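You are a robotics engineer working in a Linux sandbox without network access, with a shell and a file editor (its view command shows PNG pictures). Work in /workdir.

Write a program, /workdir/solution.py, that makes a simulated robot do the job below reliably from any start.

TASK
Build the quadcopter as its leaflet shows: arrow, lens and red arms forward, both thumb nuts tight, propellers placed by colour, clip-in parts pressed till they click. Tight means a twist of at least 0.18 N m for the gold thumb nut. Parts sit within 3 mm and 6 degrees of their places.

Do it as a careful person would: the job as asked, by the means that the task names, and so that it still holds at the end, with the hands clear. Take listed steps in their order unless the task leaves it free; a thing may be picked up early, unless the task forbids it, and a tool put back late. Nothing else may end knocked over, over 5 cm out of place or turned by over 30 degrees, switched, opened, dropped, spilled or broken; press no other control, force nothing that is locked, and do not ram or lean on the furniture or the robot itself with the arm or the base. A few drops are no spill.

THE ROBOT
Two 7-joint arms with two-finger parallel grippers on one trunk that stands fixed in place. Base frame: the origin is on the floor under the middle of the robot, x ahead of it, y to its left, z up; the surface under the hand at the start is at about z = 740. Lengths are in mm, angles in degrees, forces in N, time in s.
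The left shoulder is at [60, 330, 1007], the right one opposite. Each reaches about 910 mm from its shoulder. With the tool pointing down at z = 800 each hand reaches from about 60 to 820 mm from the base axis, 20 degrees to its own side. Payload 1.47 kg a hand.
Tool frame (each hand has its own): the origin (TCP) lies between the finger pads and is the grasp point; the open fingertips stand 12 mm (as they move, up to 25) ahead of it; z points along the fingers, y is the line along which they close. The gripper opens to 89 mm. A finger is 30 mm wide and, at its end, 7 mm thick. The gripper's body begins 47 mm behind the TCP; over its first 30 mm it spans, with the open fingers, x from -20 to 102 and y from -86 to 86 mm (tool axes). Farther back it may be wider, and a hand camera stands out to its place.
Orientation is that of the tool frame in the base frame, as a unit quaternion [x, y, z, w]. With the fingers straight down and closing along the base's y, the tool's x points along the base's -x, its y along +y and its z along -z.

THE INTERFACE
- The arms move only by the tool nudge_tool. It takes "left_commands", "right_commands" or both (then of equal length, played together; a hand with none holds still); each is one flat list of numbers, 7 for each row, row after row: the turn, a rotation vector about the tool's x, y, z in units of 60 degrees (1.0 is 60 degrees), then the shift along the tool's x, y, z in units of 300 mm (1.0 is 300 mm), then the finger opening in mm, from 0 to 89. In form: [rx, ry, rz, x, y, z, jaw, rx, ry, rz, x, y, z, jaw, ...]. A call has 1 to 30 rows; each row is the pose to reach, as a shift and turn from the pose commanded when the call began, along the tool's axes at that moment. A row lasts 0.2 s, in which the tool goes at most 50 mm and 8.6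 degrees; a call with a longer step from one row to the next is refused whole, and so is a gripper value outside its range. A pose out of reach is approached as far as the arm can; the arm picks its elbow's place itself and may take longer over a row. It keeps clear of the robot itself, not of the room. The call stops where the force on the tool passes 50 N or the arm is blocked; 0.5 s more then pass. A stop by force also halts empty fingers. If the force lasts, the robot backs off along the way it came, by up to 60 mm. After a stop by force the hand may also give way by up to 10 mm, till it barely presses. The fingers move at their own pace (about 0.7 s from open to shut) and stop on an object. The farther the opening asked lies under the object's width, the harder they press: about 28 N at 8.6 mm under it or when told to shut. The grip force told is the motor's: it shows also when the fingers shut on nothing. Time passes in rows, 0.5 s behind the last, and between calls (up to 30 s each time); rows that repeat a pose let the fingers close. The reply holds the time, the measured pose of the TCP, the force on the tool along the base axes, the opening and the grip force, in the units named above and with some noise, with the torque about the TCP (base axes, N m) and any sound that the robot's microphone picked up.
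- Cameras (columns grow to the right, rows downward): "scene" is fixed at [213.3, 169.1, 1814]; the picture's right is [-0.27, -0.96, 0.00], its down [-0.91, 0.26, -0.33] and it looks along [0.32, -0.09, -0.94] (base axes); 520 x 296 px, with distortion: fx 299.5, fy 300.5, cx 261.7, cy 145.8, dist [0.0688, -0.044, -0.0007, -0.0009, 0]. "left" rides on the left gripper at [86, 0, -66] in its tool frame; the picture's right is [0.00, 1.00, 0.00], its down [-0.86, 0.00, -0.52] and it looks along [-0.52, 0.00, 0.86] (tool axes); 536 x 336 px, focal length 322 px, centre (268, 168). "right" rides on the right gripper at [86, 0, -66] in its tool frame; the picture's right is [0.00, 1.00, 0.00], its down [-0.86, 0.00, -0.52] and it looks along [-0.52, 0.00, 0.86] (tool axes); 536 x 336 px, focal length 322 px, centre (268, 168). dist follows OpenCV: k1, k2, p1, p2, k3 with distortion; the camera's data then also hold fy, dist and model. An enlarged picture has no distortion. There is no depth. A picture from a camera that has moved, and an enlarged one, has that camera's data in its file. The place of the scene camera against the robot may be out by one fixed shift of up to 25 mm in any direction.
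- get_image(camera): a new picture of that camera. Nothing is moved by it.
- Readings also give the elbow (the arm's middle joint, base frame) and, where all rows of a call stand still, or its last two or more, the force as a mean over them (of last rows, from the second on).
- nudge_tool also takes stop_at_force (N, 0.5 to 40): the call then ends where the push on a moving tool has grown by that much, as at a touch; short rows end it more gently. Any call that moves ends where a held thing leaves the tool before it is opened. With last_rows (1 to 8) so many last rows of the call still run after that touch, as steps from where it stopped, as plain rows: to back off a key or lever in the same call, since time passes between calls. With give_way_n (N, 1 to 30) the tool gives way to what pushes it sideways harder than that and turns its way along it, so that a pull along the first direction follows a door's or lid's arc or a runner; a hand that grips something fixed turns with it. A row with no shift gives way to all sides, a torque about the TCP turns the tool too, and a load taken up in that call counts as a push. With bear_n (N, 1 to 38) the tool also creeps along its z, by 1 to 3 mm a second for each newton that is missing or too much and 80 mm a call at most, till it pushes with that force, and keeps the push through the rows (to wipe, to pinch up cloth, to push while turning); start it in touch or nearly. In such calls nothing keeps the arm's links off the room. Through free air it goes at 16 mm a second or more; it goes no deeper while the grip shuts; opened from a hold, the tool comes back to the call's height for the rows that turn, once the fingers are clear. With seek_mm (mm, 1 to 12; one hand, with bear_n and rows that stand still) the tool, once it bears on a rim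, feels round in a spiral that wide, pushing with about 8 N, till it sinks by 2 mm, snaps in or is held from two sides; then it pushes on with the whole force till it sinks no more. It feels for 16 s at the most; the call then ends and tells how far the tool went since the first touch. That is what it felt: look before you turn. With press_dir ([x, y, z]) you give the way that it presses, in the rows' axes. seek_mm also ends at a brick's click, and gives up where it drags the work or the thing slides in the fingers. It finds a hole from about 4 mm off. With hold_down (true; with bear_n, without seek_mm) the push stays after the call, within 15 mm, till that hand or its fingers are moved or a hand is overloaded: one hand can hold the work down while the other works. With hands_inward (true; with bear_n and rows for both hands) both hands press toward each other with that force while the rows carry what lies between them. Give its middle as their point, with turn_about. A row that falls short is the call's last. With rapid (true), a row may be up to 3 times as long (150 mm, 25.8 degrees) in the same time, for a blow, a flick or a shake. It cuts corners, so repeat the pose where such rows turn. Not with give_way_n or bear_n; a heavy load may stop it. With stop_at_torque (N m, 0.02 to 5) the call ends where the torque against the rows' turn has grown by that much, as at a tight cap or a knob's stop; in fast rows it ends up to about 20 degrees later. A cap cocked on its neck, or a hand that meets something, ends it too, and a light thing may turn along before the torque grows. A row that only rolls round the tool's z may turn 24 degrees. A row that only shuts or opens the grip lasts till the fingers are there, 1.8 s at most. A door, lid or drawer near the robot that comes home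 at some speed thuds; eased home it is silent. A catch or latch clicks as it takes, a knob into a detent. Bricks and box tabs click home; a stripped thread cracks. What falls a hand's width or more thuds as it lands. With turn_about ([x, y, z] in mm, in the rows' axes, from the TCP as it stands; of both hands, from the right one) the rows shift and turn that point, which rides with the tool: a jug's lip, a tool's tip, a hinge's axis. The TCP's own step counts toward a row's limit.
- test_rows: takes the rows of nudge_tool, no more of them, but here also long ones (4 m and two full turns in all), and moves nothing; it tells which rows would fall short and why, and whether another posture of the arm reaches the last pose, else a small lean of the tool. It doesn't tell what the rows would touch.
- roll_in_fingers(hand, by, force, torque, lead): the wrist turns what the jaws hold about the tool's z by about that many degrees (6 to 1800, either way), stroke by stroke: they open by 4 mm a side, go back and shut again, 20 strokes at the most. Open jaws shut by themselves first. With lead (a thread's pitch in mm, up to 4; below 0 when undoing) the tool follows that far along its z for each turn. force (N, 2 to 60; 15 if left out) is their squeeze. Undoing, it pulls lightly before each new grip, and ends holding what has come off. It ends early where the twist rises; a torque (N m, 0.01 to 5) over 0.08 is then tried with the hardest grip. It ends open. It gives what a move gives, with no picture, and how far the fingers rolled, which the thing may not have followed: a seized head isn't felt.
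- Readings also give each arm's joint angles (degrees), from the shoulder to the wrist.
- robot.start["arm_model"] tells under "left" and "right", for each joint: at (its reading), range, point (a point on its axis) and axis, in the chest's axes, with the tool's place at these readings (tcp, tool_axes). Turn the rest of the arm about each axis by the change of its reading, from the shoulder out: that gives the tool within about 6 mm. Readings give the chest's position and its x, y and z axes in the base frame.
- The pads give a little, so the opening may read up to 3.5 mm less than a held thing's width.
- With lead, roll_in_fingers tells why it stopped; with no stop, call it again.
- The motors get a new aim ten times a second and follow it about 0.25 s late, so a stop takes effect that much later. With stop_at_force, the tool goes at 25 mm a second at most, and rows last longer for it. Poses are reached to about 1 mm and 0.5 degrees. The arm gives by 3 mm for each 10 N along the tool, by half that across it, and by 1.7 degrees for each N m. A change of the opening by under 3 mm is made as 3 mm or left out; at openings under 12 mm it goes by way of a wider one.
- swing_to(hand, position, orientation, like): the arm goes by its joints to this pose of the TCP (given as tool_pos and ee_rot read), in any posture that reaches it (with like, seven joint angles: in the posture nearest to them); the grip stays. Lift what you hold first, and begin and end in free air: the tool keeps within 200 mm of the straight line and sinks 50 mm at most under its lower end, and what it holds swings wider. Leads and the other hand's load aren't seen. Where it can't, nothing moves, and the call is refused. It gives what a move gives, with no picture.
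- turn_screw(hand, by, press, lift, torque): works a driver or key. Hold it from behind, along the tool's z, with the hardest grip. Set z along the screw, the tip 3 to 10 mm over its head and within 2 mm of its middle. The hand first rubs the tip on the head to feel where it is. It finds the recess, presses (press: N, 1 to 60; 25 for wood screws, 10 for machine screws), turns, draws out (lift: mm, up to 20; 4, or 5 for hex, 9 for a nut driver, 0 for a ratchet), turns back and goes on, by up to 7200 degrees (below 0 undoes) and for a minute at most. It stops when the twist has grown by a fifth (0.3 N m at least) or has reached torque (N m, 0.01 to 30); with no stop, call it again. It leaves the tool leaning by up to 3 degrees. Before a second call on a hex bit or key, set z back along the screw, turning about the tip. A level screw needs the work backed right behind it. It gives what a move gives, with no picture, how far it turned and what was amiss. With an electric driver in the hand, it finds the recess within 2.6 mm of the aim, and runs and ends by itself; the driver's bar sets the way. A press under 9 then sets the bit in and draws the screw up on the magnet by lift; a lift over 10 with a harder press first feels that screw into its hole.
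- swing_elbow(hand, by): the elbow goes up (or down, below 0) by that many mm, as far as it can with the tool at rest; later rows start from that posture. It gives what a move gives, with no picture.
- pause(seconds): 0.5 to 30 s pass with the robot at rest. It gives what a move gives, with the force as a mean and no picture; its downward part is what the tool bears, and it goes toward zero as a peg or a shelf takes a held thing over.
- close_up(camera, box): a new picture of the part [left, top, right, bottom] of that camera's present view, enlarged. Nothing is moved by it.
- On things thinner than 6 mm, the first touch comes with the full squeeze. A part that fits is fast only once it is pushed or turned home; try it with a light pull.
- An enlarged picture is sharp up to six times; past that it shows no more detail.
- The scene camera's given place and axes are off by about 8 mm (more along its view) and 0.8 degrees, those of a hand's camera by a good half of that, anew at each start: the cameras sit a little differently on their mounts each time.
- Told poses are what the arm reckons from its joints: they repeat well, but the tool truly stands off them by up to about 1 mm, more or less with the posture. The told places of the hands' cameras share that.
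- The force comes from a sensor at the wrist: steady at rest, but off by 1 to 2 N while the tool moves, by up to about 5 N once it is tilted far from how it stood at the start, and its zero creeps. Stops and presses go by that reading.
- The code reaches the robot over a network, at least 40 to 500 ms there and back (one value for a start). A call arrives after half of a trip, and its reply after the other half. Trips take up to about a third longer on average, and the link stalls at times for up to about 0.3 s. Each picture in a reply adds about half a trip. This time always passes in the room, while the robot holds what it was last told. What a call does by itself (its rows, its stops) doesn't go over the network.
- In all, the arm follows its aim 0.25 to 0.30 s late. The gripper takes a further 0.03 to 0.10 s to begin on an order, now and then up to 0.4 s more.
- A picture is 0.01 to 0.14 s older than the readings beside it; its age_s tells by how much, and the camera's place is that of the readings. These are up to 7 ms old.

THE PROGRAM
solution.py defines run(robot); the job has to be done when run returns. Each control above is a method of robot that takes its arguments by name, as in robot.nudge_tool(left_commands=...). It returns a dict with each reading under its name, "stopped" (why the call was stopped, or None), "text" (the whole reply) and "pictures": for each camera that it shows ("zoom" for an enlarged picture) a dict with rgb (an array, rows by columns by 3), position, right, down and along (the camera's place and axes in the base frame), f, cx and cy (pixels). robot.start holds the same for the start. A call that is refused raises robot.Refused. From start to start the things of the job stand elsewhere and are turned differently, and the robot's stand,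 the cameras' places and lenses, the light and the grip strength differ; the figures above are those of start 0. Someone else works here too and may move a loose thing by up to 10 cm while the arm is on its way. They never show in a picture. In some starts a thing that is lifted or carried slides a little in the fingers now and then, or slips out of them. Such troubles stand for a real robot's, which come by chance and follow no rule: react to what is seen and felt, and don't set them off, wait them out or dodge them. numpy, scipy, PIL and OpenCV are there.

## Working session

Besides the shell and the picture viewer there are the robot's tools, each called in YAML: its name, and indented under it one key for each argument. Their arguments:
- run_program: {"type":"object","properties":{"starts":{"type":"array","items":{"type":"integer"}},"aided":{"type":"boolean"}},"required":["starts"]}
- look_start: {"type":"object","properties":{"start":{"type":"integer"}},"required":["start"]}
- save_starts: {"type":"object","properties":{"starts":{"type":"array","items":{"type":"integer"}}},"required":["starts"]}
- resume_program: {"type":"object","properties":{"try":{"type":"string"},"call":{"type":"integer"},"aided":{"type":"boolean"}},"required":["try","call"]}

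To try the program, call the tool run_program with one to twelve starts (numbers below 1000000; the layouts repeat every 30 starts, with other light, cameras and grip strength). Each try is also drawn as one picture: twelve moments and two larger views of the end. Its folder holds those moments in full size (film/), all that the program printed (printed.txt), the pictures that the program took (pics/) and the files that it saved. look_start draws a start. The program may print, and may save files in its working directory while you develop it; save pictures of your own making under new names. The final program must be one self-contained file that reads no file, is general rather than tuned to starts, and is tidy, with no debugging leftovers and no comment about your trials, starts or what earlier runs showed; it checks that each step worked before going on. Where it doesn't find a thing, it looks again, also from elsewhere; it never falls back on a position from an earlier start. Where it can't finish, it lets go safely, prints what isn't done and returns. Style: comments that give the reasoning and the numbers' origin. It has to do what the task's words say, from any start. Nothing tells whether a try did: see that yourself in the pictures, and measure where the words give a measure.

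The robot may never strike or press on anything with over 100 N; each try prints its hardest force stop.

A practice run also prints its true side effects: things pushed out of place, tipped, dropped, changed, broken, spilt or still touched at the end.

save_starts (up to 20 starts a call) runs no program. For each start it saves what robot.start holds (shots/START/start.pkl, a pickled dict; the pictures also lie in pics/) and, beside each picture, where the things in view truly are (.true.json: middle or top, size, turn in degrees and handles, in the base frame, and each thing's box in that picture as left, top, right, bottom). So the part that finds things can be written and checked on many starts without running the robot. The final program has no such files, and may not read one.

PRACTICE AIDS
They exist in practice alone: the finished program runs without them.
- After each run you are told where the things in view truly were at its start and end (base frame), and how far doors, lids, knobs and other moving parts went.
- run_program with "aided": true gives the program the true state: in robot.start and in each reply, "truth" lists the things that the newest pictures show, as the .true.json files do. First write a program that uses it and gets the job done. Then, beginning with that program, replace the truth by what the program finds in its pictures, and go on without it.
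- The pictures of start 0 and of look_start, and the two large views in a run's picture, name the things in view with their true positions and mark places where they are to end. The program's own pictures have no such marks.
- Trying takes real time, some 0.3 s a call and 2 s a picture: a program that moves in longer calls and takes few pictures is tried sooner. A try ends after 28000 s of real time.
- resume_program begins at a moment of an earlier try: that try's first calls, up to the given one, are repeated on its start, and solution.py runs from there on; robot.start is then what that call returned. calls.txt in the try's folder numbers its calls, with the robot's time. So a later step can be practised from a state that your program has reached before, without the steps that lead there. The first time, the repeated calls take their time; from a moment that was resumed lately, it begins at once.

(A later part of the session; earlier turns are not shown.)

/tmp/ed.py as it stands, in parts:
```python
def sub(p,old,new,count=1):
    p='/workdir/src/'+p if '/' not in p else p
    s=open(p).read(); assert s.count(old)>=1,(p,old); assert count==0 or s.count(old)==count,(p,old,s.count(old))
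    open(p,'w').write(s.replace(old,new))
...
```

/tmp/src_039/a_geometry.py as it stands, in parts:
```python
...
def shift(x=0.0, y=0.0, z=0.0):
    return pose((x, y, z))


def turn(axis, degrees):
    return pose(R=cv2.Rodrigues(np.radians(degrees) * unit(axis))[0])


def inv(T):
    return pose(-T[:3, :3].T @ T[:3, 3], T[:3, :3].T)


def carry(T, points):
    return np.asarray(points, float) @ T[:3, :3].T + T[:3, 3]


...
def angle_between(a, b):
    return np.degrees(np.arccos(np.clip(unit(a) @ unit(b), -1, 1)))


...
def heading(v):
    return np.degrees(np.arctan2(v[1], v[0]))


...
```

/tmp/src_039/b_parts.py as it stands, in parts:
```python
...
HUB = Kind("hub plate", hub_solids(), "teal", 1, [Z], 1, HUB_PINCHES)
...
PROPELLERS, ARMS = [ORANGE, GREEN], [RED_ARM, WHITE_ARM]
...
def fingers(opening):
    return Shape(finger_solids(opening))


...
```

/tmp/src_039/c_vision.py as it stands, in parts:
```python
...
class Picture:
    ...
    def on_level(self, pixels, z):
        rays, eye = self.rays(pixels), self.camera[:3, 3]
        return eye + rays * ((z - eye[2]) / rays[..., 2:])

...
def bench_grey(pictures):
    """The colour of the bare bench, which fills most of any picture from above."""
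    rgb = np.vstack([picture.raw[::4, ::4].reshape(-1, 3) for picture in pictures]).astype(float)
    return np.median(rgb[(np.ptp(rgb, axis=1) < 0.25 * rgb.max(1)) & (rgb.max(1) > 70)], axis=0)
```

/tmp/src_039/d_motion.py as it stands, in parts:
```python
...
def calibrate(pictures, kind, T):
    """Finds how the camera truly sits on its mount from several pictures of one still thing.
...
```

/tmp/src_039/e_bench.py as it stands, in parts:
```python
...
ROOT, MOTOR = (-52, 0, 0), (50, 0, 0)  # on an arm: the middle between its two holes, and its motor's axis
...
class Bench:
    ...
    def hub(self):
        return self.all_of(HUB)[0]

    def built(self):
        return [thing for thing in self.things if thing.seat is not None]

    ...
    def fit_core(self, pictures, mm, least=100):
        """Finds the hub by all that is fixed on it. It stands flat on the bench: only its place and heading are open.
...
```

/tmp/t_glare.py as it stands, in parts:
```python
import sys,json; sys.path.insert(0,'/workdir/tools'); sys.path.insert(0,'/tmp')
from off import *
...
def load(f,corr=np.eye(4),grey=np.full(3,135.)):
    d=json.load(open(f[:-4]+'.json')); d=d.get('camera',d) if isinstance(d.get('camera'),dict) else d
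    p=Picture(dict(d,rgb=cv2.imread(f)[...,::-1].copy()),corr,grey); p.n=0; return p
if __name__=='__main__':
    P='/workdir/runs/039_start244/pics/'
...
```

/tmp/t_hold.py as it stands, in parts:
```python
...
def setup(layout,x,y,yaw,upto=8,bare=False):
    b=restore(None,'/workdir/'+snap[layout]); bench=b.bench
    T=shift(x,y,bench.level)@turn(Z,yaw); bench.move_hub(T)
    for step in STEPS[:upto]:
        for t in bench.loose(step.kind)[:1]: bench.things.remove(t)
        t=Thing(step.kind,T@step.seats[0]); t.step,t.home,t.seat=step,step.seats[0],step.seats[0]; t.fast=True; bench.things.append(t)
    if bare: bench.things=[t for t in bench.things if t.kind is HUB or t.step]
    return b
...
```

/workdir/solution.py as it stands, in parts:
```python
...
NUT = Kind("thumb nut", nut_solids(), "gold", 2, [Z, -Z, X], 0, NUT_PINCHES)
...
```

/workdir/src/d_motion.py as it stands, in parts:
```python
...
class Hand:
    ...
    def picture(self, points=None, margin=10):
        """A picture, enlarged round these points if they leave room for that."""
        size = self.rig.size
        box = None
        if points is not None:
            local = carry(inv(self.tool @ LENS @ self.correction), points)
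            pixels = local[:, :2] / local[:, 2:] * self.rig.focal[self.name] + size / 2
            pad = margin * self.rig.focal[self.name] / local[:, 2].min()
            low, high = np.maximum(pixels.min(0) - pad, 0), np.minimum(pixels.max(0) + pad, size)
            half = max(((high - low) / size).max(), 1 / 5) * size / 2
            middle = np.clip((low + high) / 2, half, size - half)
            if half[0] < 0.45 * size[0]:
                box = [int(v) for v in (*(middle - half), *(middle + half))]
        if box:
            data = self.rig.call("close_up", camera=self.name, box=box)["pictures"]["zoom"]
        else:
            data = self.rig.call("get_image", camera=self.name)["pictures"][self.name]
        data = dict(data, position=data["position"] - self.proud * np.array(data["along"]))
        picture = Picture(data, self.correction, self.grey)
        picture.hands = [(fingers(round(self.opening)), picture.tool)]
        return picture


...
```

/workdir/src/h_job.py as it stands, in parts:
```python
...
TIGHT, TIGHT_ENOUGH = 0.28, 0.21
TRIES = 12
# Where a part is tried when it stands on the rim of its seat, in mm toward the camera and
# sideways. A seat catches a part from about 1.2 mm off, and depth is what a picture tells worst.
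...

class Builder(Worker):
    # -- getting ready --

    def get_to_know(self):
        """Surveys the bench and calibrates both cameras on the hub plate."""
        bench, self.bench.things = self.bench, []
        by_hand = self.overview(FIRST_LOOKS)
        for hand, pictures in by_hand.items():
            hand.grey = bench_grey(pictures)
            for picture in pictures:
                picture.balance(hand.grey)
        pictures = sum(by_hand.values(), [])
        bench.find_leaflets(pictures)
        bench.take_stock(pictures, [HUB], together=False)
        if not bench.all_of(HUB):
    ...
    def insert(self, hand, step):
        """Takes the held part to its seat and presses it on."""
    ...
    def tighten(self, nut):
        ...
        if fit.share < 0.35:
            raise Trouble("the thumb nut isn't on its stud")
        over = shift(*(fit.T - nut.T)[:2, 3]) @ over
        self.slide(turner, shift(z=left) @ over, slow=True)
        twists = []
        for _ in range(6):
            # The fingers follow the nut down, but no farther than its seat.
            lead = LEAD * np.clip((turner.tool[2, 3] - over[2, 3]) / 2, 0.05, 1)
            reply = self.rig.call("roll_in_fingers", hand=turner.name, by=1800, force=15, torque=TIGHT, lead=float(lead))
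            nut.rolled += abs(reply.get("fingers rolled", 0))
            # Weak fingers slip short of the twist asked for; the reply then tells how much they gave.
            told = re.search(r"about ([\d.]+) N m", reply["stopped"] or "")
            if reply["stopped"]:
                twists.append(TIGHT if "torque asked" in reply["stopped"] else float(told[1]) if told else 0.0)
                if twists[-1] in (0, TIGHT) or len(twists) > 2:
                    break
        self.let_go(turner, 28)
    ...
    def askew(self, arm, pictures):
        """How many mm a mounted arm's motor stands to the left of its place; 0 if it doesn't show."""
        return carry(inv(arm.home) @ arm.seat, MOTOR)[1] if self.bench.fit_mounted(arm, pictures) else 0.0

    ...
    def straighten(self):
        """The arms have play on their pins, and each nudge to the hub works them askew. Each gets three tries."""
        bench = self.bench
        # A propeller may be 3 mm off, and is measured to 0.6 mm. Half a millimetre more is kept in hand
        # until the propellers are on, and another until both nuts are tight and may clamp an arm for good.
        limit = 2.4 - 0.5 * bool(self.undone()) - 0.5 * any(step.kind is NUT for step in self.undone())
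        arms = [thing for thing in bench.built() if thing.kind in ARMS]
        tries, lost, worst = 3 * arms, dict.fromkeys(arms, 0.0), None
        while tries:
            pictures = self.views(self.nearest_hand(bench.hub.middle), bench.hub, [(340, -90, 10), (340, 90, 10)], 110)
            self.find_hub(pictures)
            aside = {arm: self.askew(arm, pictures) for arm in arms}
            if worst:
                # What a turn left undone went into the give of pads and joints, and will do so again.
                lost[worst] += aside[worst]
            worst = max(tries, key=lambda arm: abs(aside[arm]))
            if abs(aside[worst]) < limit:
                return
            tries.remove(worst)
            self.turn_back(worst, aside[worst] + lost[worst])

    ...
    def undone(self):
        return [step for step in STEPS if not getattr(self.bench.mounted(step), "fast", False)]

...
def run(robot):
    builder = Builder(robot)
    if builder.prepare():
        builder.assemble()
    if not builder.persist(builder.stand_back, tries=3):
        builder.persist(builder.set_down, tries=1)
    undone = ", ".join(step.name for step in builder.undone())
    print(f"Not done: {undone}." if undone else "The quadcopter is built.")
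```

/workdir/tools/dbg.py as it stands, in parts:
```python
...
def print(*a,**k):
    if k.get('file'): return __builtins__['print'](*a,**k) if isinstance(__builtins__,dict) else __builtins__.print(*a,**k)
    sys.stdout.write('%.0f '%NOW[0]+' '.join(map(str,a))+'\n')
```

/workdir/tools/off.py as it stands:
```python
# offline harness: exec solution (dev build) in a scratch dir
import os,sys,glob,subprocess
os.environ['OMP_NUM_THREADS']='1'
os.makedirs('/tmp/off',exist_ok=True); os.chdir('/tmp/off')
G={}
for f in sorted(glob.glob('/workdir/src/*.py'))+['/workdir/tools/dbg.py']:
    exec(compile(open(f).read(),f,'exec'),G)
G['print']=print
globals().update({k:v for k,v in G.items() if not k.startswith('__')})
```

View /workdir/view/m.png

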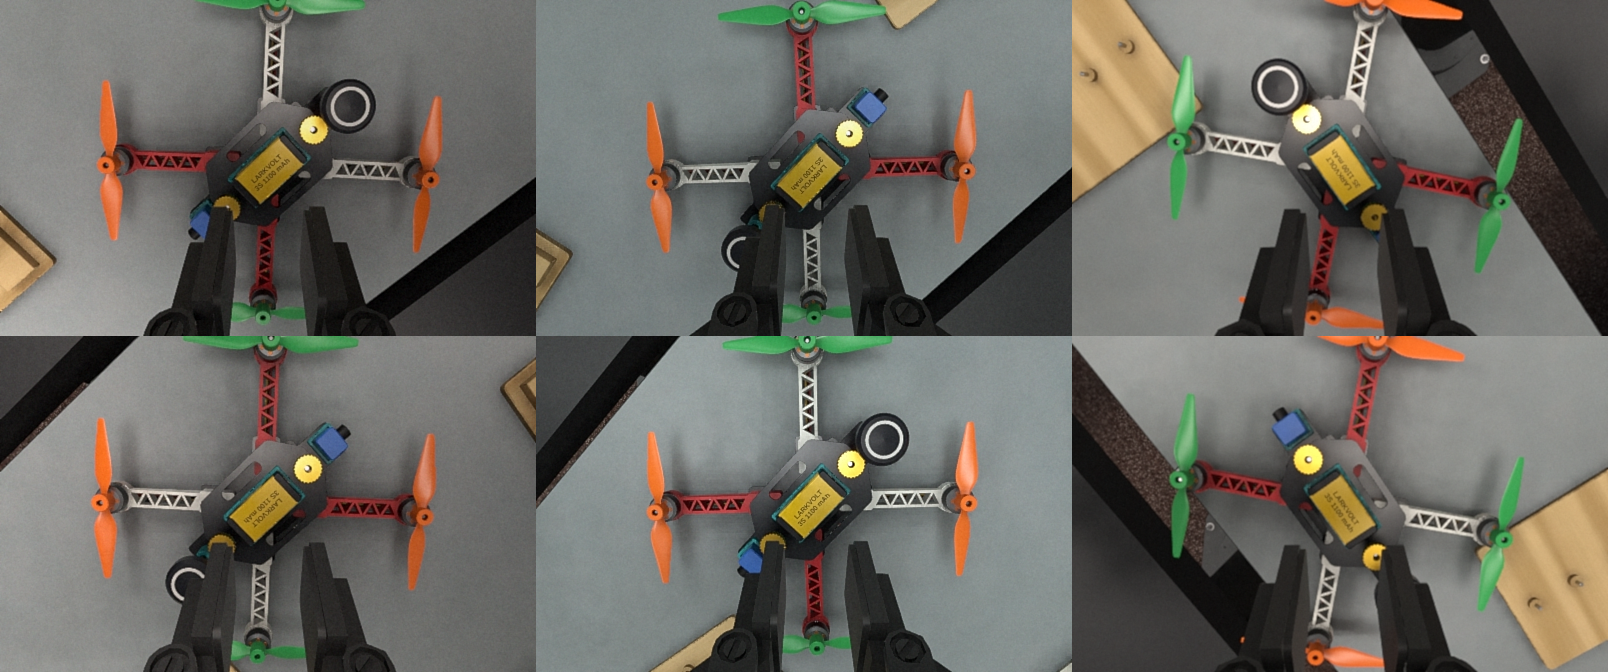

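View /workdir/runs/040_start249/film.png

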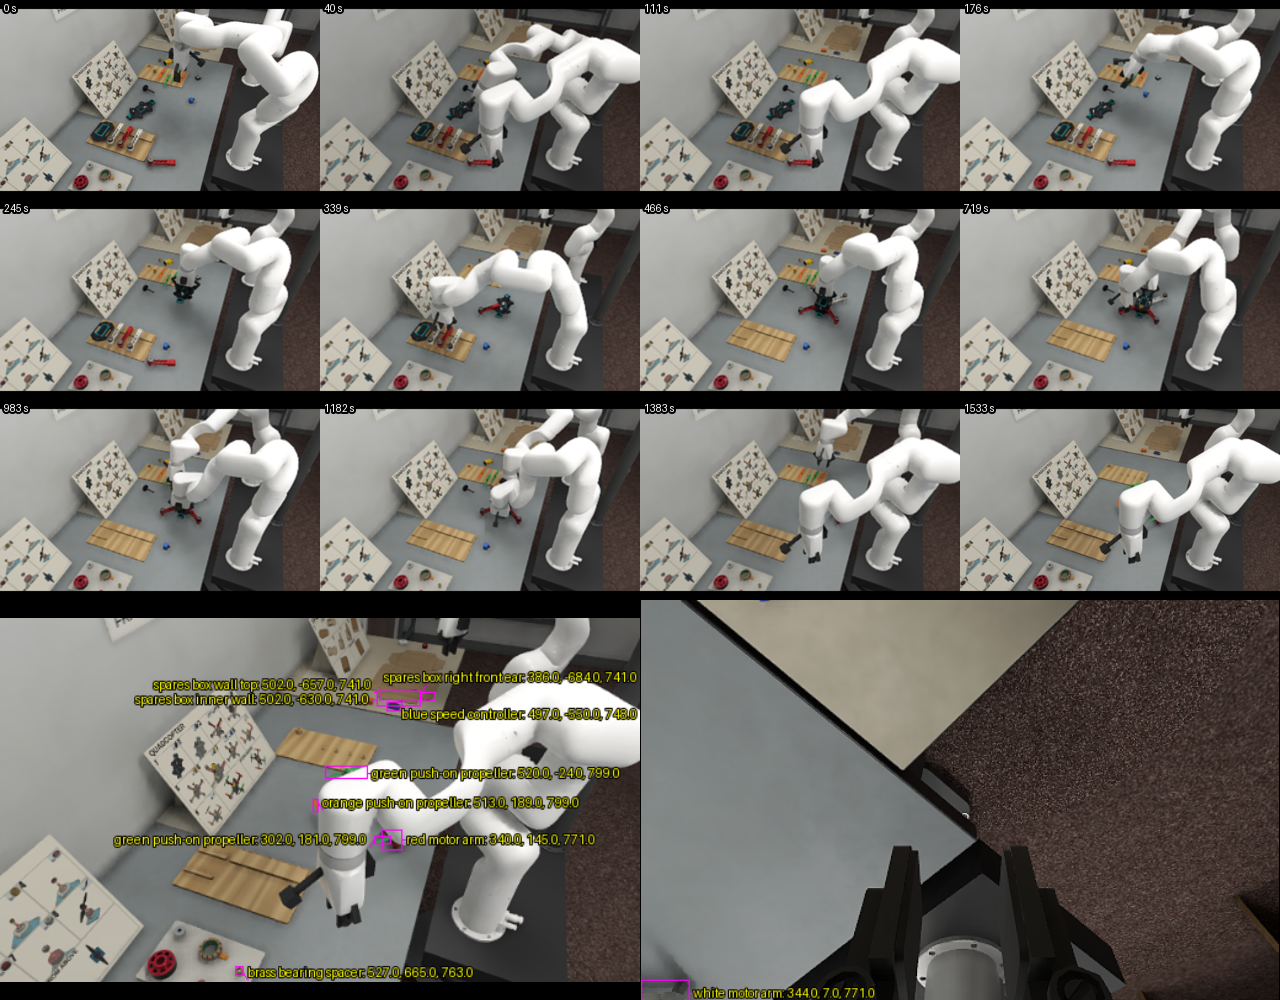

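```bash
cd /workdir; cat > /tmp/t_ask.py <<'EOF'
import sys,glob,json; sys.path.insert(0,'/workdir/tools'); sys.path.insert(0,'/tmp')
from t_glare import *
QUIET[0]=1
def replay(run,h0,h1):
    d='/workdir/runs/'+run.replace('_','_start')
    rows=[l.split() for l in open(d+'/calls.txt')]
    calls=[int(r[0]) for r in rows if r[3] in('get_image','close_up')]
    rolls=[int(r[0]) for r in rows if r[3]=='roll_in_fingers']
    pics=[p for p in sorted(glob.glob(d+'/pics/*.png')) if not os.path.basename(p).startswith('000')]
    cal={}
    for name,ov,vs in (('left',pics[0:3],pics[11:16]),('right',pics[3:6],pics[6:11])):
        grey=bench_grey([load(p) for p in ov]); T=shift(h0[0],h0[1],740)@turn(Z,h0[2])@shift(y=-2.5)
        corr,T,n=calibrate([load(p,grey=grey) for p in vs],HUB,T); cal[name]=corr,grey,T[2,3]
    print(run,'rolls',rolls)
    for i in range(20,len(pics)-1):
        a,c=pics[i],pics[i+1]; name=a.split('_')[-1][:-4]
        if name=='zoom' or not c.endswith(name+'.png') or calls[i+1]-calls[i]>3: continue
        ps=[load(p,*cal[name][:2]) for p in (a,c)]
        if not all(1040<p.told[2,3]<1140 and 6<angle_between(p.told[:3,2],-Z)<26 for p in ps): continue
        for p in ps: p.hands=[(fingers(40),p.tool)]
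        upto=15 if calls[i]>rolls[-1]+200 else 8 if calls[i]>rolls[-1] else 7 if calls[i]>rolls[0] else 6
        spot=np.mean([p.on_level([[268,168]],765)[0] for p in ps],0)
        best=None
        for dyaw in (0,-2,2):
            b=setup(0,h1[0],h1[1],h1[2]+dyaw,upto,True); bench=b.bench; bench.level=cal[name][2]
            ok=bench.fit_core(ps,4) and bench.fit_core(ps,2)
            if ok: break
        if ok:
            arms=[t for t in bench.built() if t.kind in ARMS]
            r=[float(round(b.askew(t,ps),1)) for t in arms]
            out=[float(round(carry(inv(t.home)@t.seat,MOTOR)[0]-MOTOR[0],1)) for t in arms]
            print(calls[i],name,upto,bench.hub.T[:2,3].round(1),round(heading(bench.hub.T[:3,0]),2),'aside',r,'out',out,flush=True)
        else: print(calls[i],'no fit')
if __name__=='__main__':
    replay('040_252',(512,114,-83),(418.3,21.8,-179))
    replay('039_248',(587,9,-101),(337,-59,-179))
EOF
python3 /tmp/t_ask.py 2>&1 | grep -v ASKEW | tail -n 40
```

```text
040_252 rolls [321, 322, 323, 370, 371, 372]
255 left 6 [421.   20.9] -179.67 aside [-0.1, -0.5, -0.5, -0.5] out [-0.1, -0.9, -1.3, -0.2]
331 right 7 [420.9  20. ] 179.63 aside [-0.0, 1.2, -0.1, -0.2] out [-0.3, -0.9, -1.0, -0.4]
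380 left 8 [420.   20.9] 179.81 aside [0.5, 1.9, -0.5, -0.0] out [-0.1, -0.7, -0.4, -0.7]
646 right 15 [419.5  21.5] -178.97 aside [0.4, 2.3, -0.5, -0.7] out [-0.1, -0.2, 0.2, -0.5]
039_248 rolls [247, 248, 249, 325, 326, 327]
208 left 6 [339.7 -59.5] 179.45 aside [0.7, 0.3, 0.3, 0.5] out [-0.3, -1.2, -0.0, -0.3]
257 right 7 [339.2 -59. ] 179.73 aside [0.4, -0.2, -1.4, -0.2] out [-0.4, -1.0, -0.3, 0.2]
335 left 8 [339.5 -59.3] 179.71 aside [1.2, 1.3, -2.6, -2.1] out [-0.2, -0.8, -0.1, -0.5]
360 left 8 [338.7 -59.5] 179.77 aside [1.1, 1.5, -2.2, -2.1] out [-0.1, -0.8, 0.1, -0.4]
666 right 15 [337.9 -60.2] -178.87 aside [0.8, 1.1, -2.7, -2.5] out [0.1, -0.1, 0.9, 0.4]
692 left 15 [337.3 -59.8] -178.64 aside [0.8, 0.9, -2.3, -2.3] out [0.5, -0.5, 1.1, 0.2]
```

```bash
cd /workdir; cp solution.py /tmp/solution_040.py; cp -r src /tmp/src_040; python3 - <<'EOF'
import sys; sys.path.insert(0,'tools')
from ed import sub
H='src/h_job.py'
sub(H,'''        # A propeller may be 3 mm off, and is measured to 0.6 mm. Half a millimetre more is kept in hand
        # until the propellers are on, and another until both nuts are tight and may clamp an arm for good.
        limit = 2.4 - 0.5 * bool(self.undone()) - 0.5 * any(step.kind is NUT for step in self.undone())
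''','''        # A motor's place is measured to within 1 mm. A little more is kept in hand until the propellers
        # are on, and more again until both nuts are tight and may clamp an arm for good.
        limit = TOLERANCE - 1 - 0.3 * bool(self.undone()) - 0.3 * any(step.kind is NUT for step in self.undone())
''')
sub(H,'''            aside = {arm: self.askew(arm, pictures) for arm in arms}
''','''            aside = {arm: self.askew(arm, pictures) for arm in arms}
            self.crooked = [arm.step.name for arm in arms if abs(aside[arm]) > TOLERANCE]
''')
sub(H,'''TRIES = 12
''','''TOLERANCE = 3.0  # how far the task lets a part be off its place
TRIES = 12
''')
sub(H,'''class Builder(Worker):
    # -- getting ready --
''','''class Builder(Worker):
    def __init__(self, robot):
        super().__init__(robot)
        self.crooked = []  # the arms whose motors were too far off their places at the last look

    # -- getting ready --
''')
sub(H,'''    undone = ", ".join(step.name for step in builder.undone())
    print(f"Not done: {undone}." if undone else "The quadcopter is built.")''','''    undone = [step.name for step in builder.undone()] + [f"straightening the {name}" for name in builder.crooked]
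    print(f"Not done: {', '.join(undone)}." if undone else "The quadcopter is built.")''')
EOF
python3 tools/build.py; python3 tools/lint.py; cd /tmp/chk; python3 -c "exec(open('/workdir/solution.py').read()); print('ok')"; cd /workdir; diff /tmp/solution_040.py solution.py; python3 tools/sim.py $(head -2 /tmp/snaps.txt) | cut -c1-150
```

```text
2698 lines
unused ['run']
ok
2242a2243
> TOLERANCE = 3.0  # how far the task lets a part be off its place
2253a2255,2258
>     def __init__(self, robot):
>         super().__init__(robot)
>         self.crooked = []  # the arms whose motors were too far off their places at the last look
> 
2608,2610c2613,2615
<         # A propeller may be 3 mm off, and is measured to 0.6 mm. Half a millimetre more is kept in hand
<         # until the propellers are on, and another until both nuts are tight and may clamp an arm for good.
<         limit = 2.4 - 0.5 * bool(self.undone()) - 0.5 * any(step.kind is NUT for step in self.undone())
---
>         # A motor's place is measured to within 1 mm. A little more is kept in hand until the propellers
>         # are on, and more again until both nuts are tight and may clamp an arm for good.
>         limit = TOLERANCE - 1 - 0.3 * bool(self.undone()) - 0.3 * any(step.kind is NUT for step in self.undone())
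2616a2622
>             self.crooked = [arm.step.name for arm in arms if abs(aside[arm]) > TOLERANCE]
2691,2692c2697,2698
<     undone = ", ".join(step.name for step in builder.undone())
<     print(f"Not done: {undone}." if undone else "The quadcopter is built.")
---
>     undone = [step.name for step in builder.undone()] + [f"straightening the {name}" for name in builder.crooked]
>     print(f"Not done: {', '.join(undone)}." if undone else "The quadcopter is built.")
ok start69 887s cpu16 : came put plat put cont arm arm arm arm plat nut nut batt mast put GPS mast(r w44 l45 c3.6) came prop prop HANDOVER put prop pr
ok start101 857s cpu22 : plat put cont arm arm arm arm plat nut HANDOVER nut HANDOVER batt GPS mast(l w44 l66 c3.1) came prop prop HANDOVER prop prop
```

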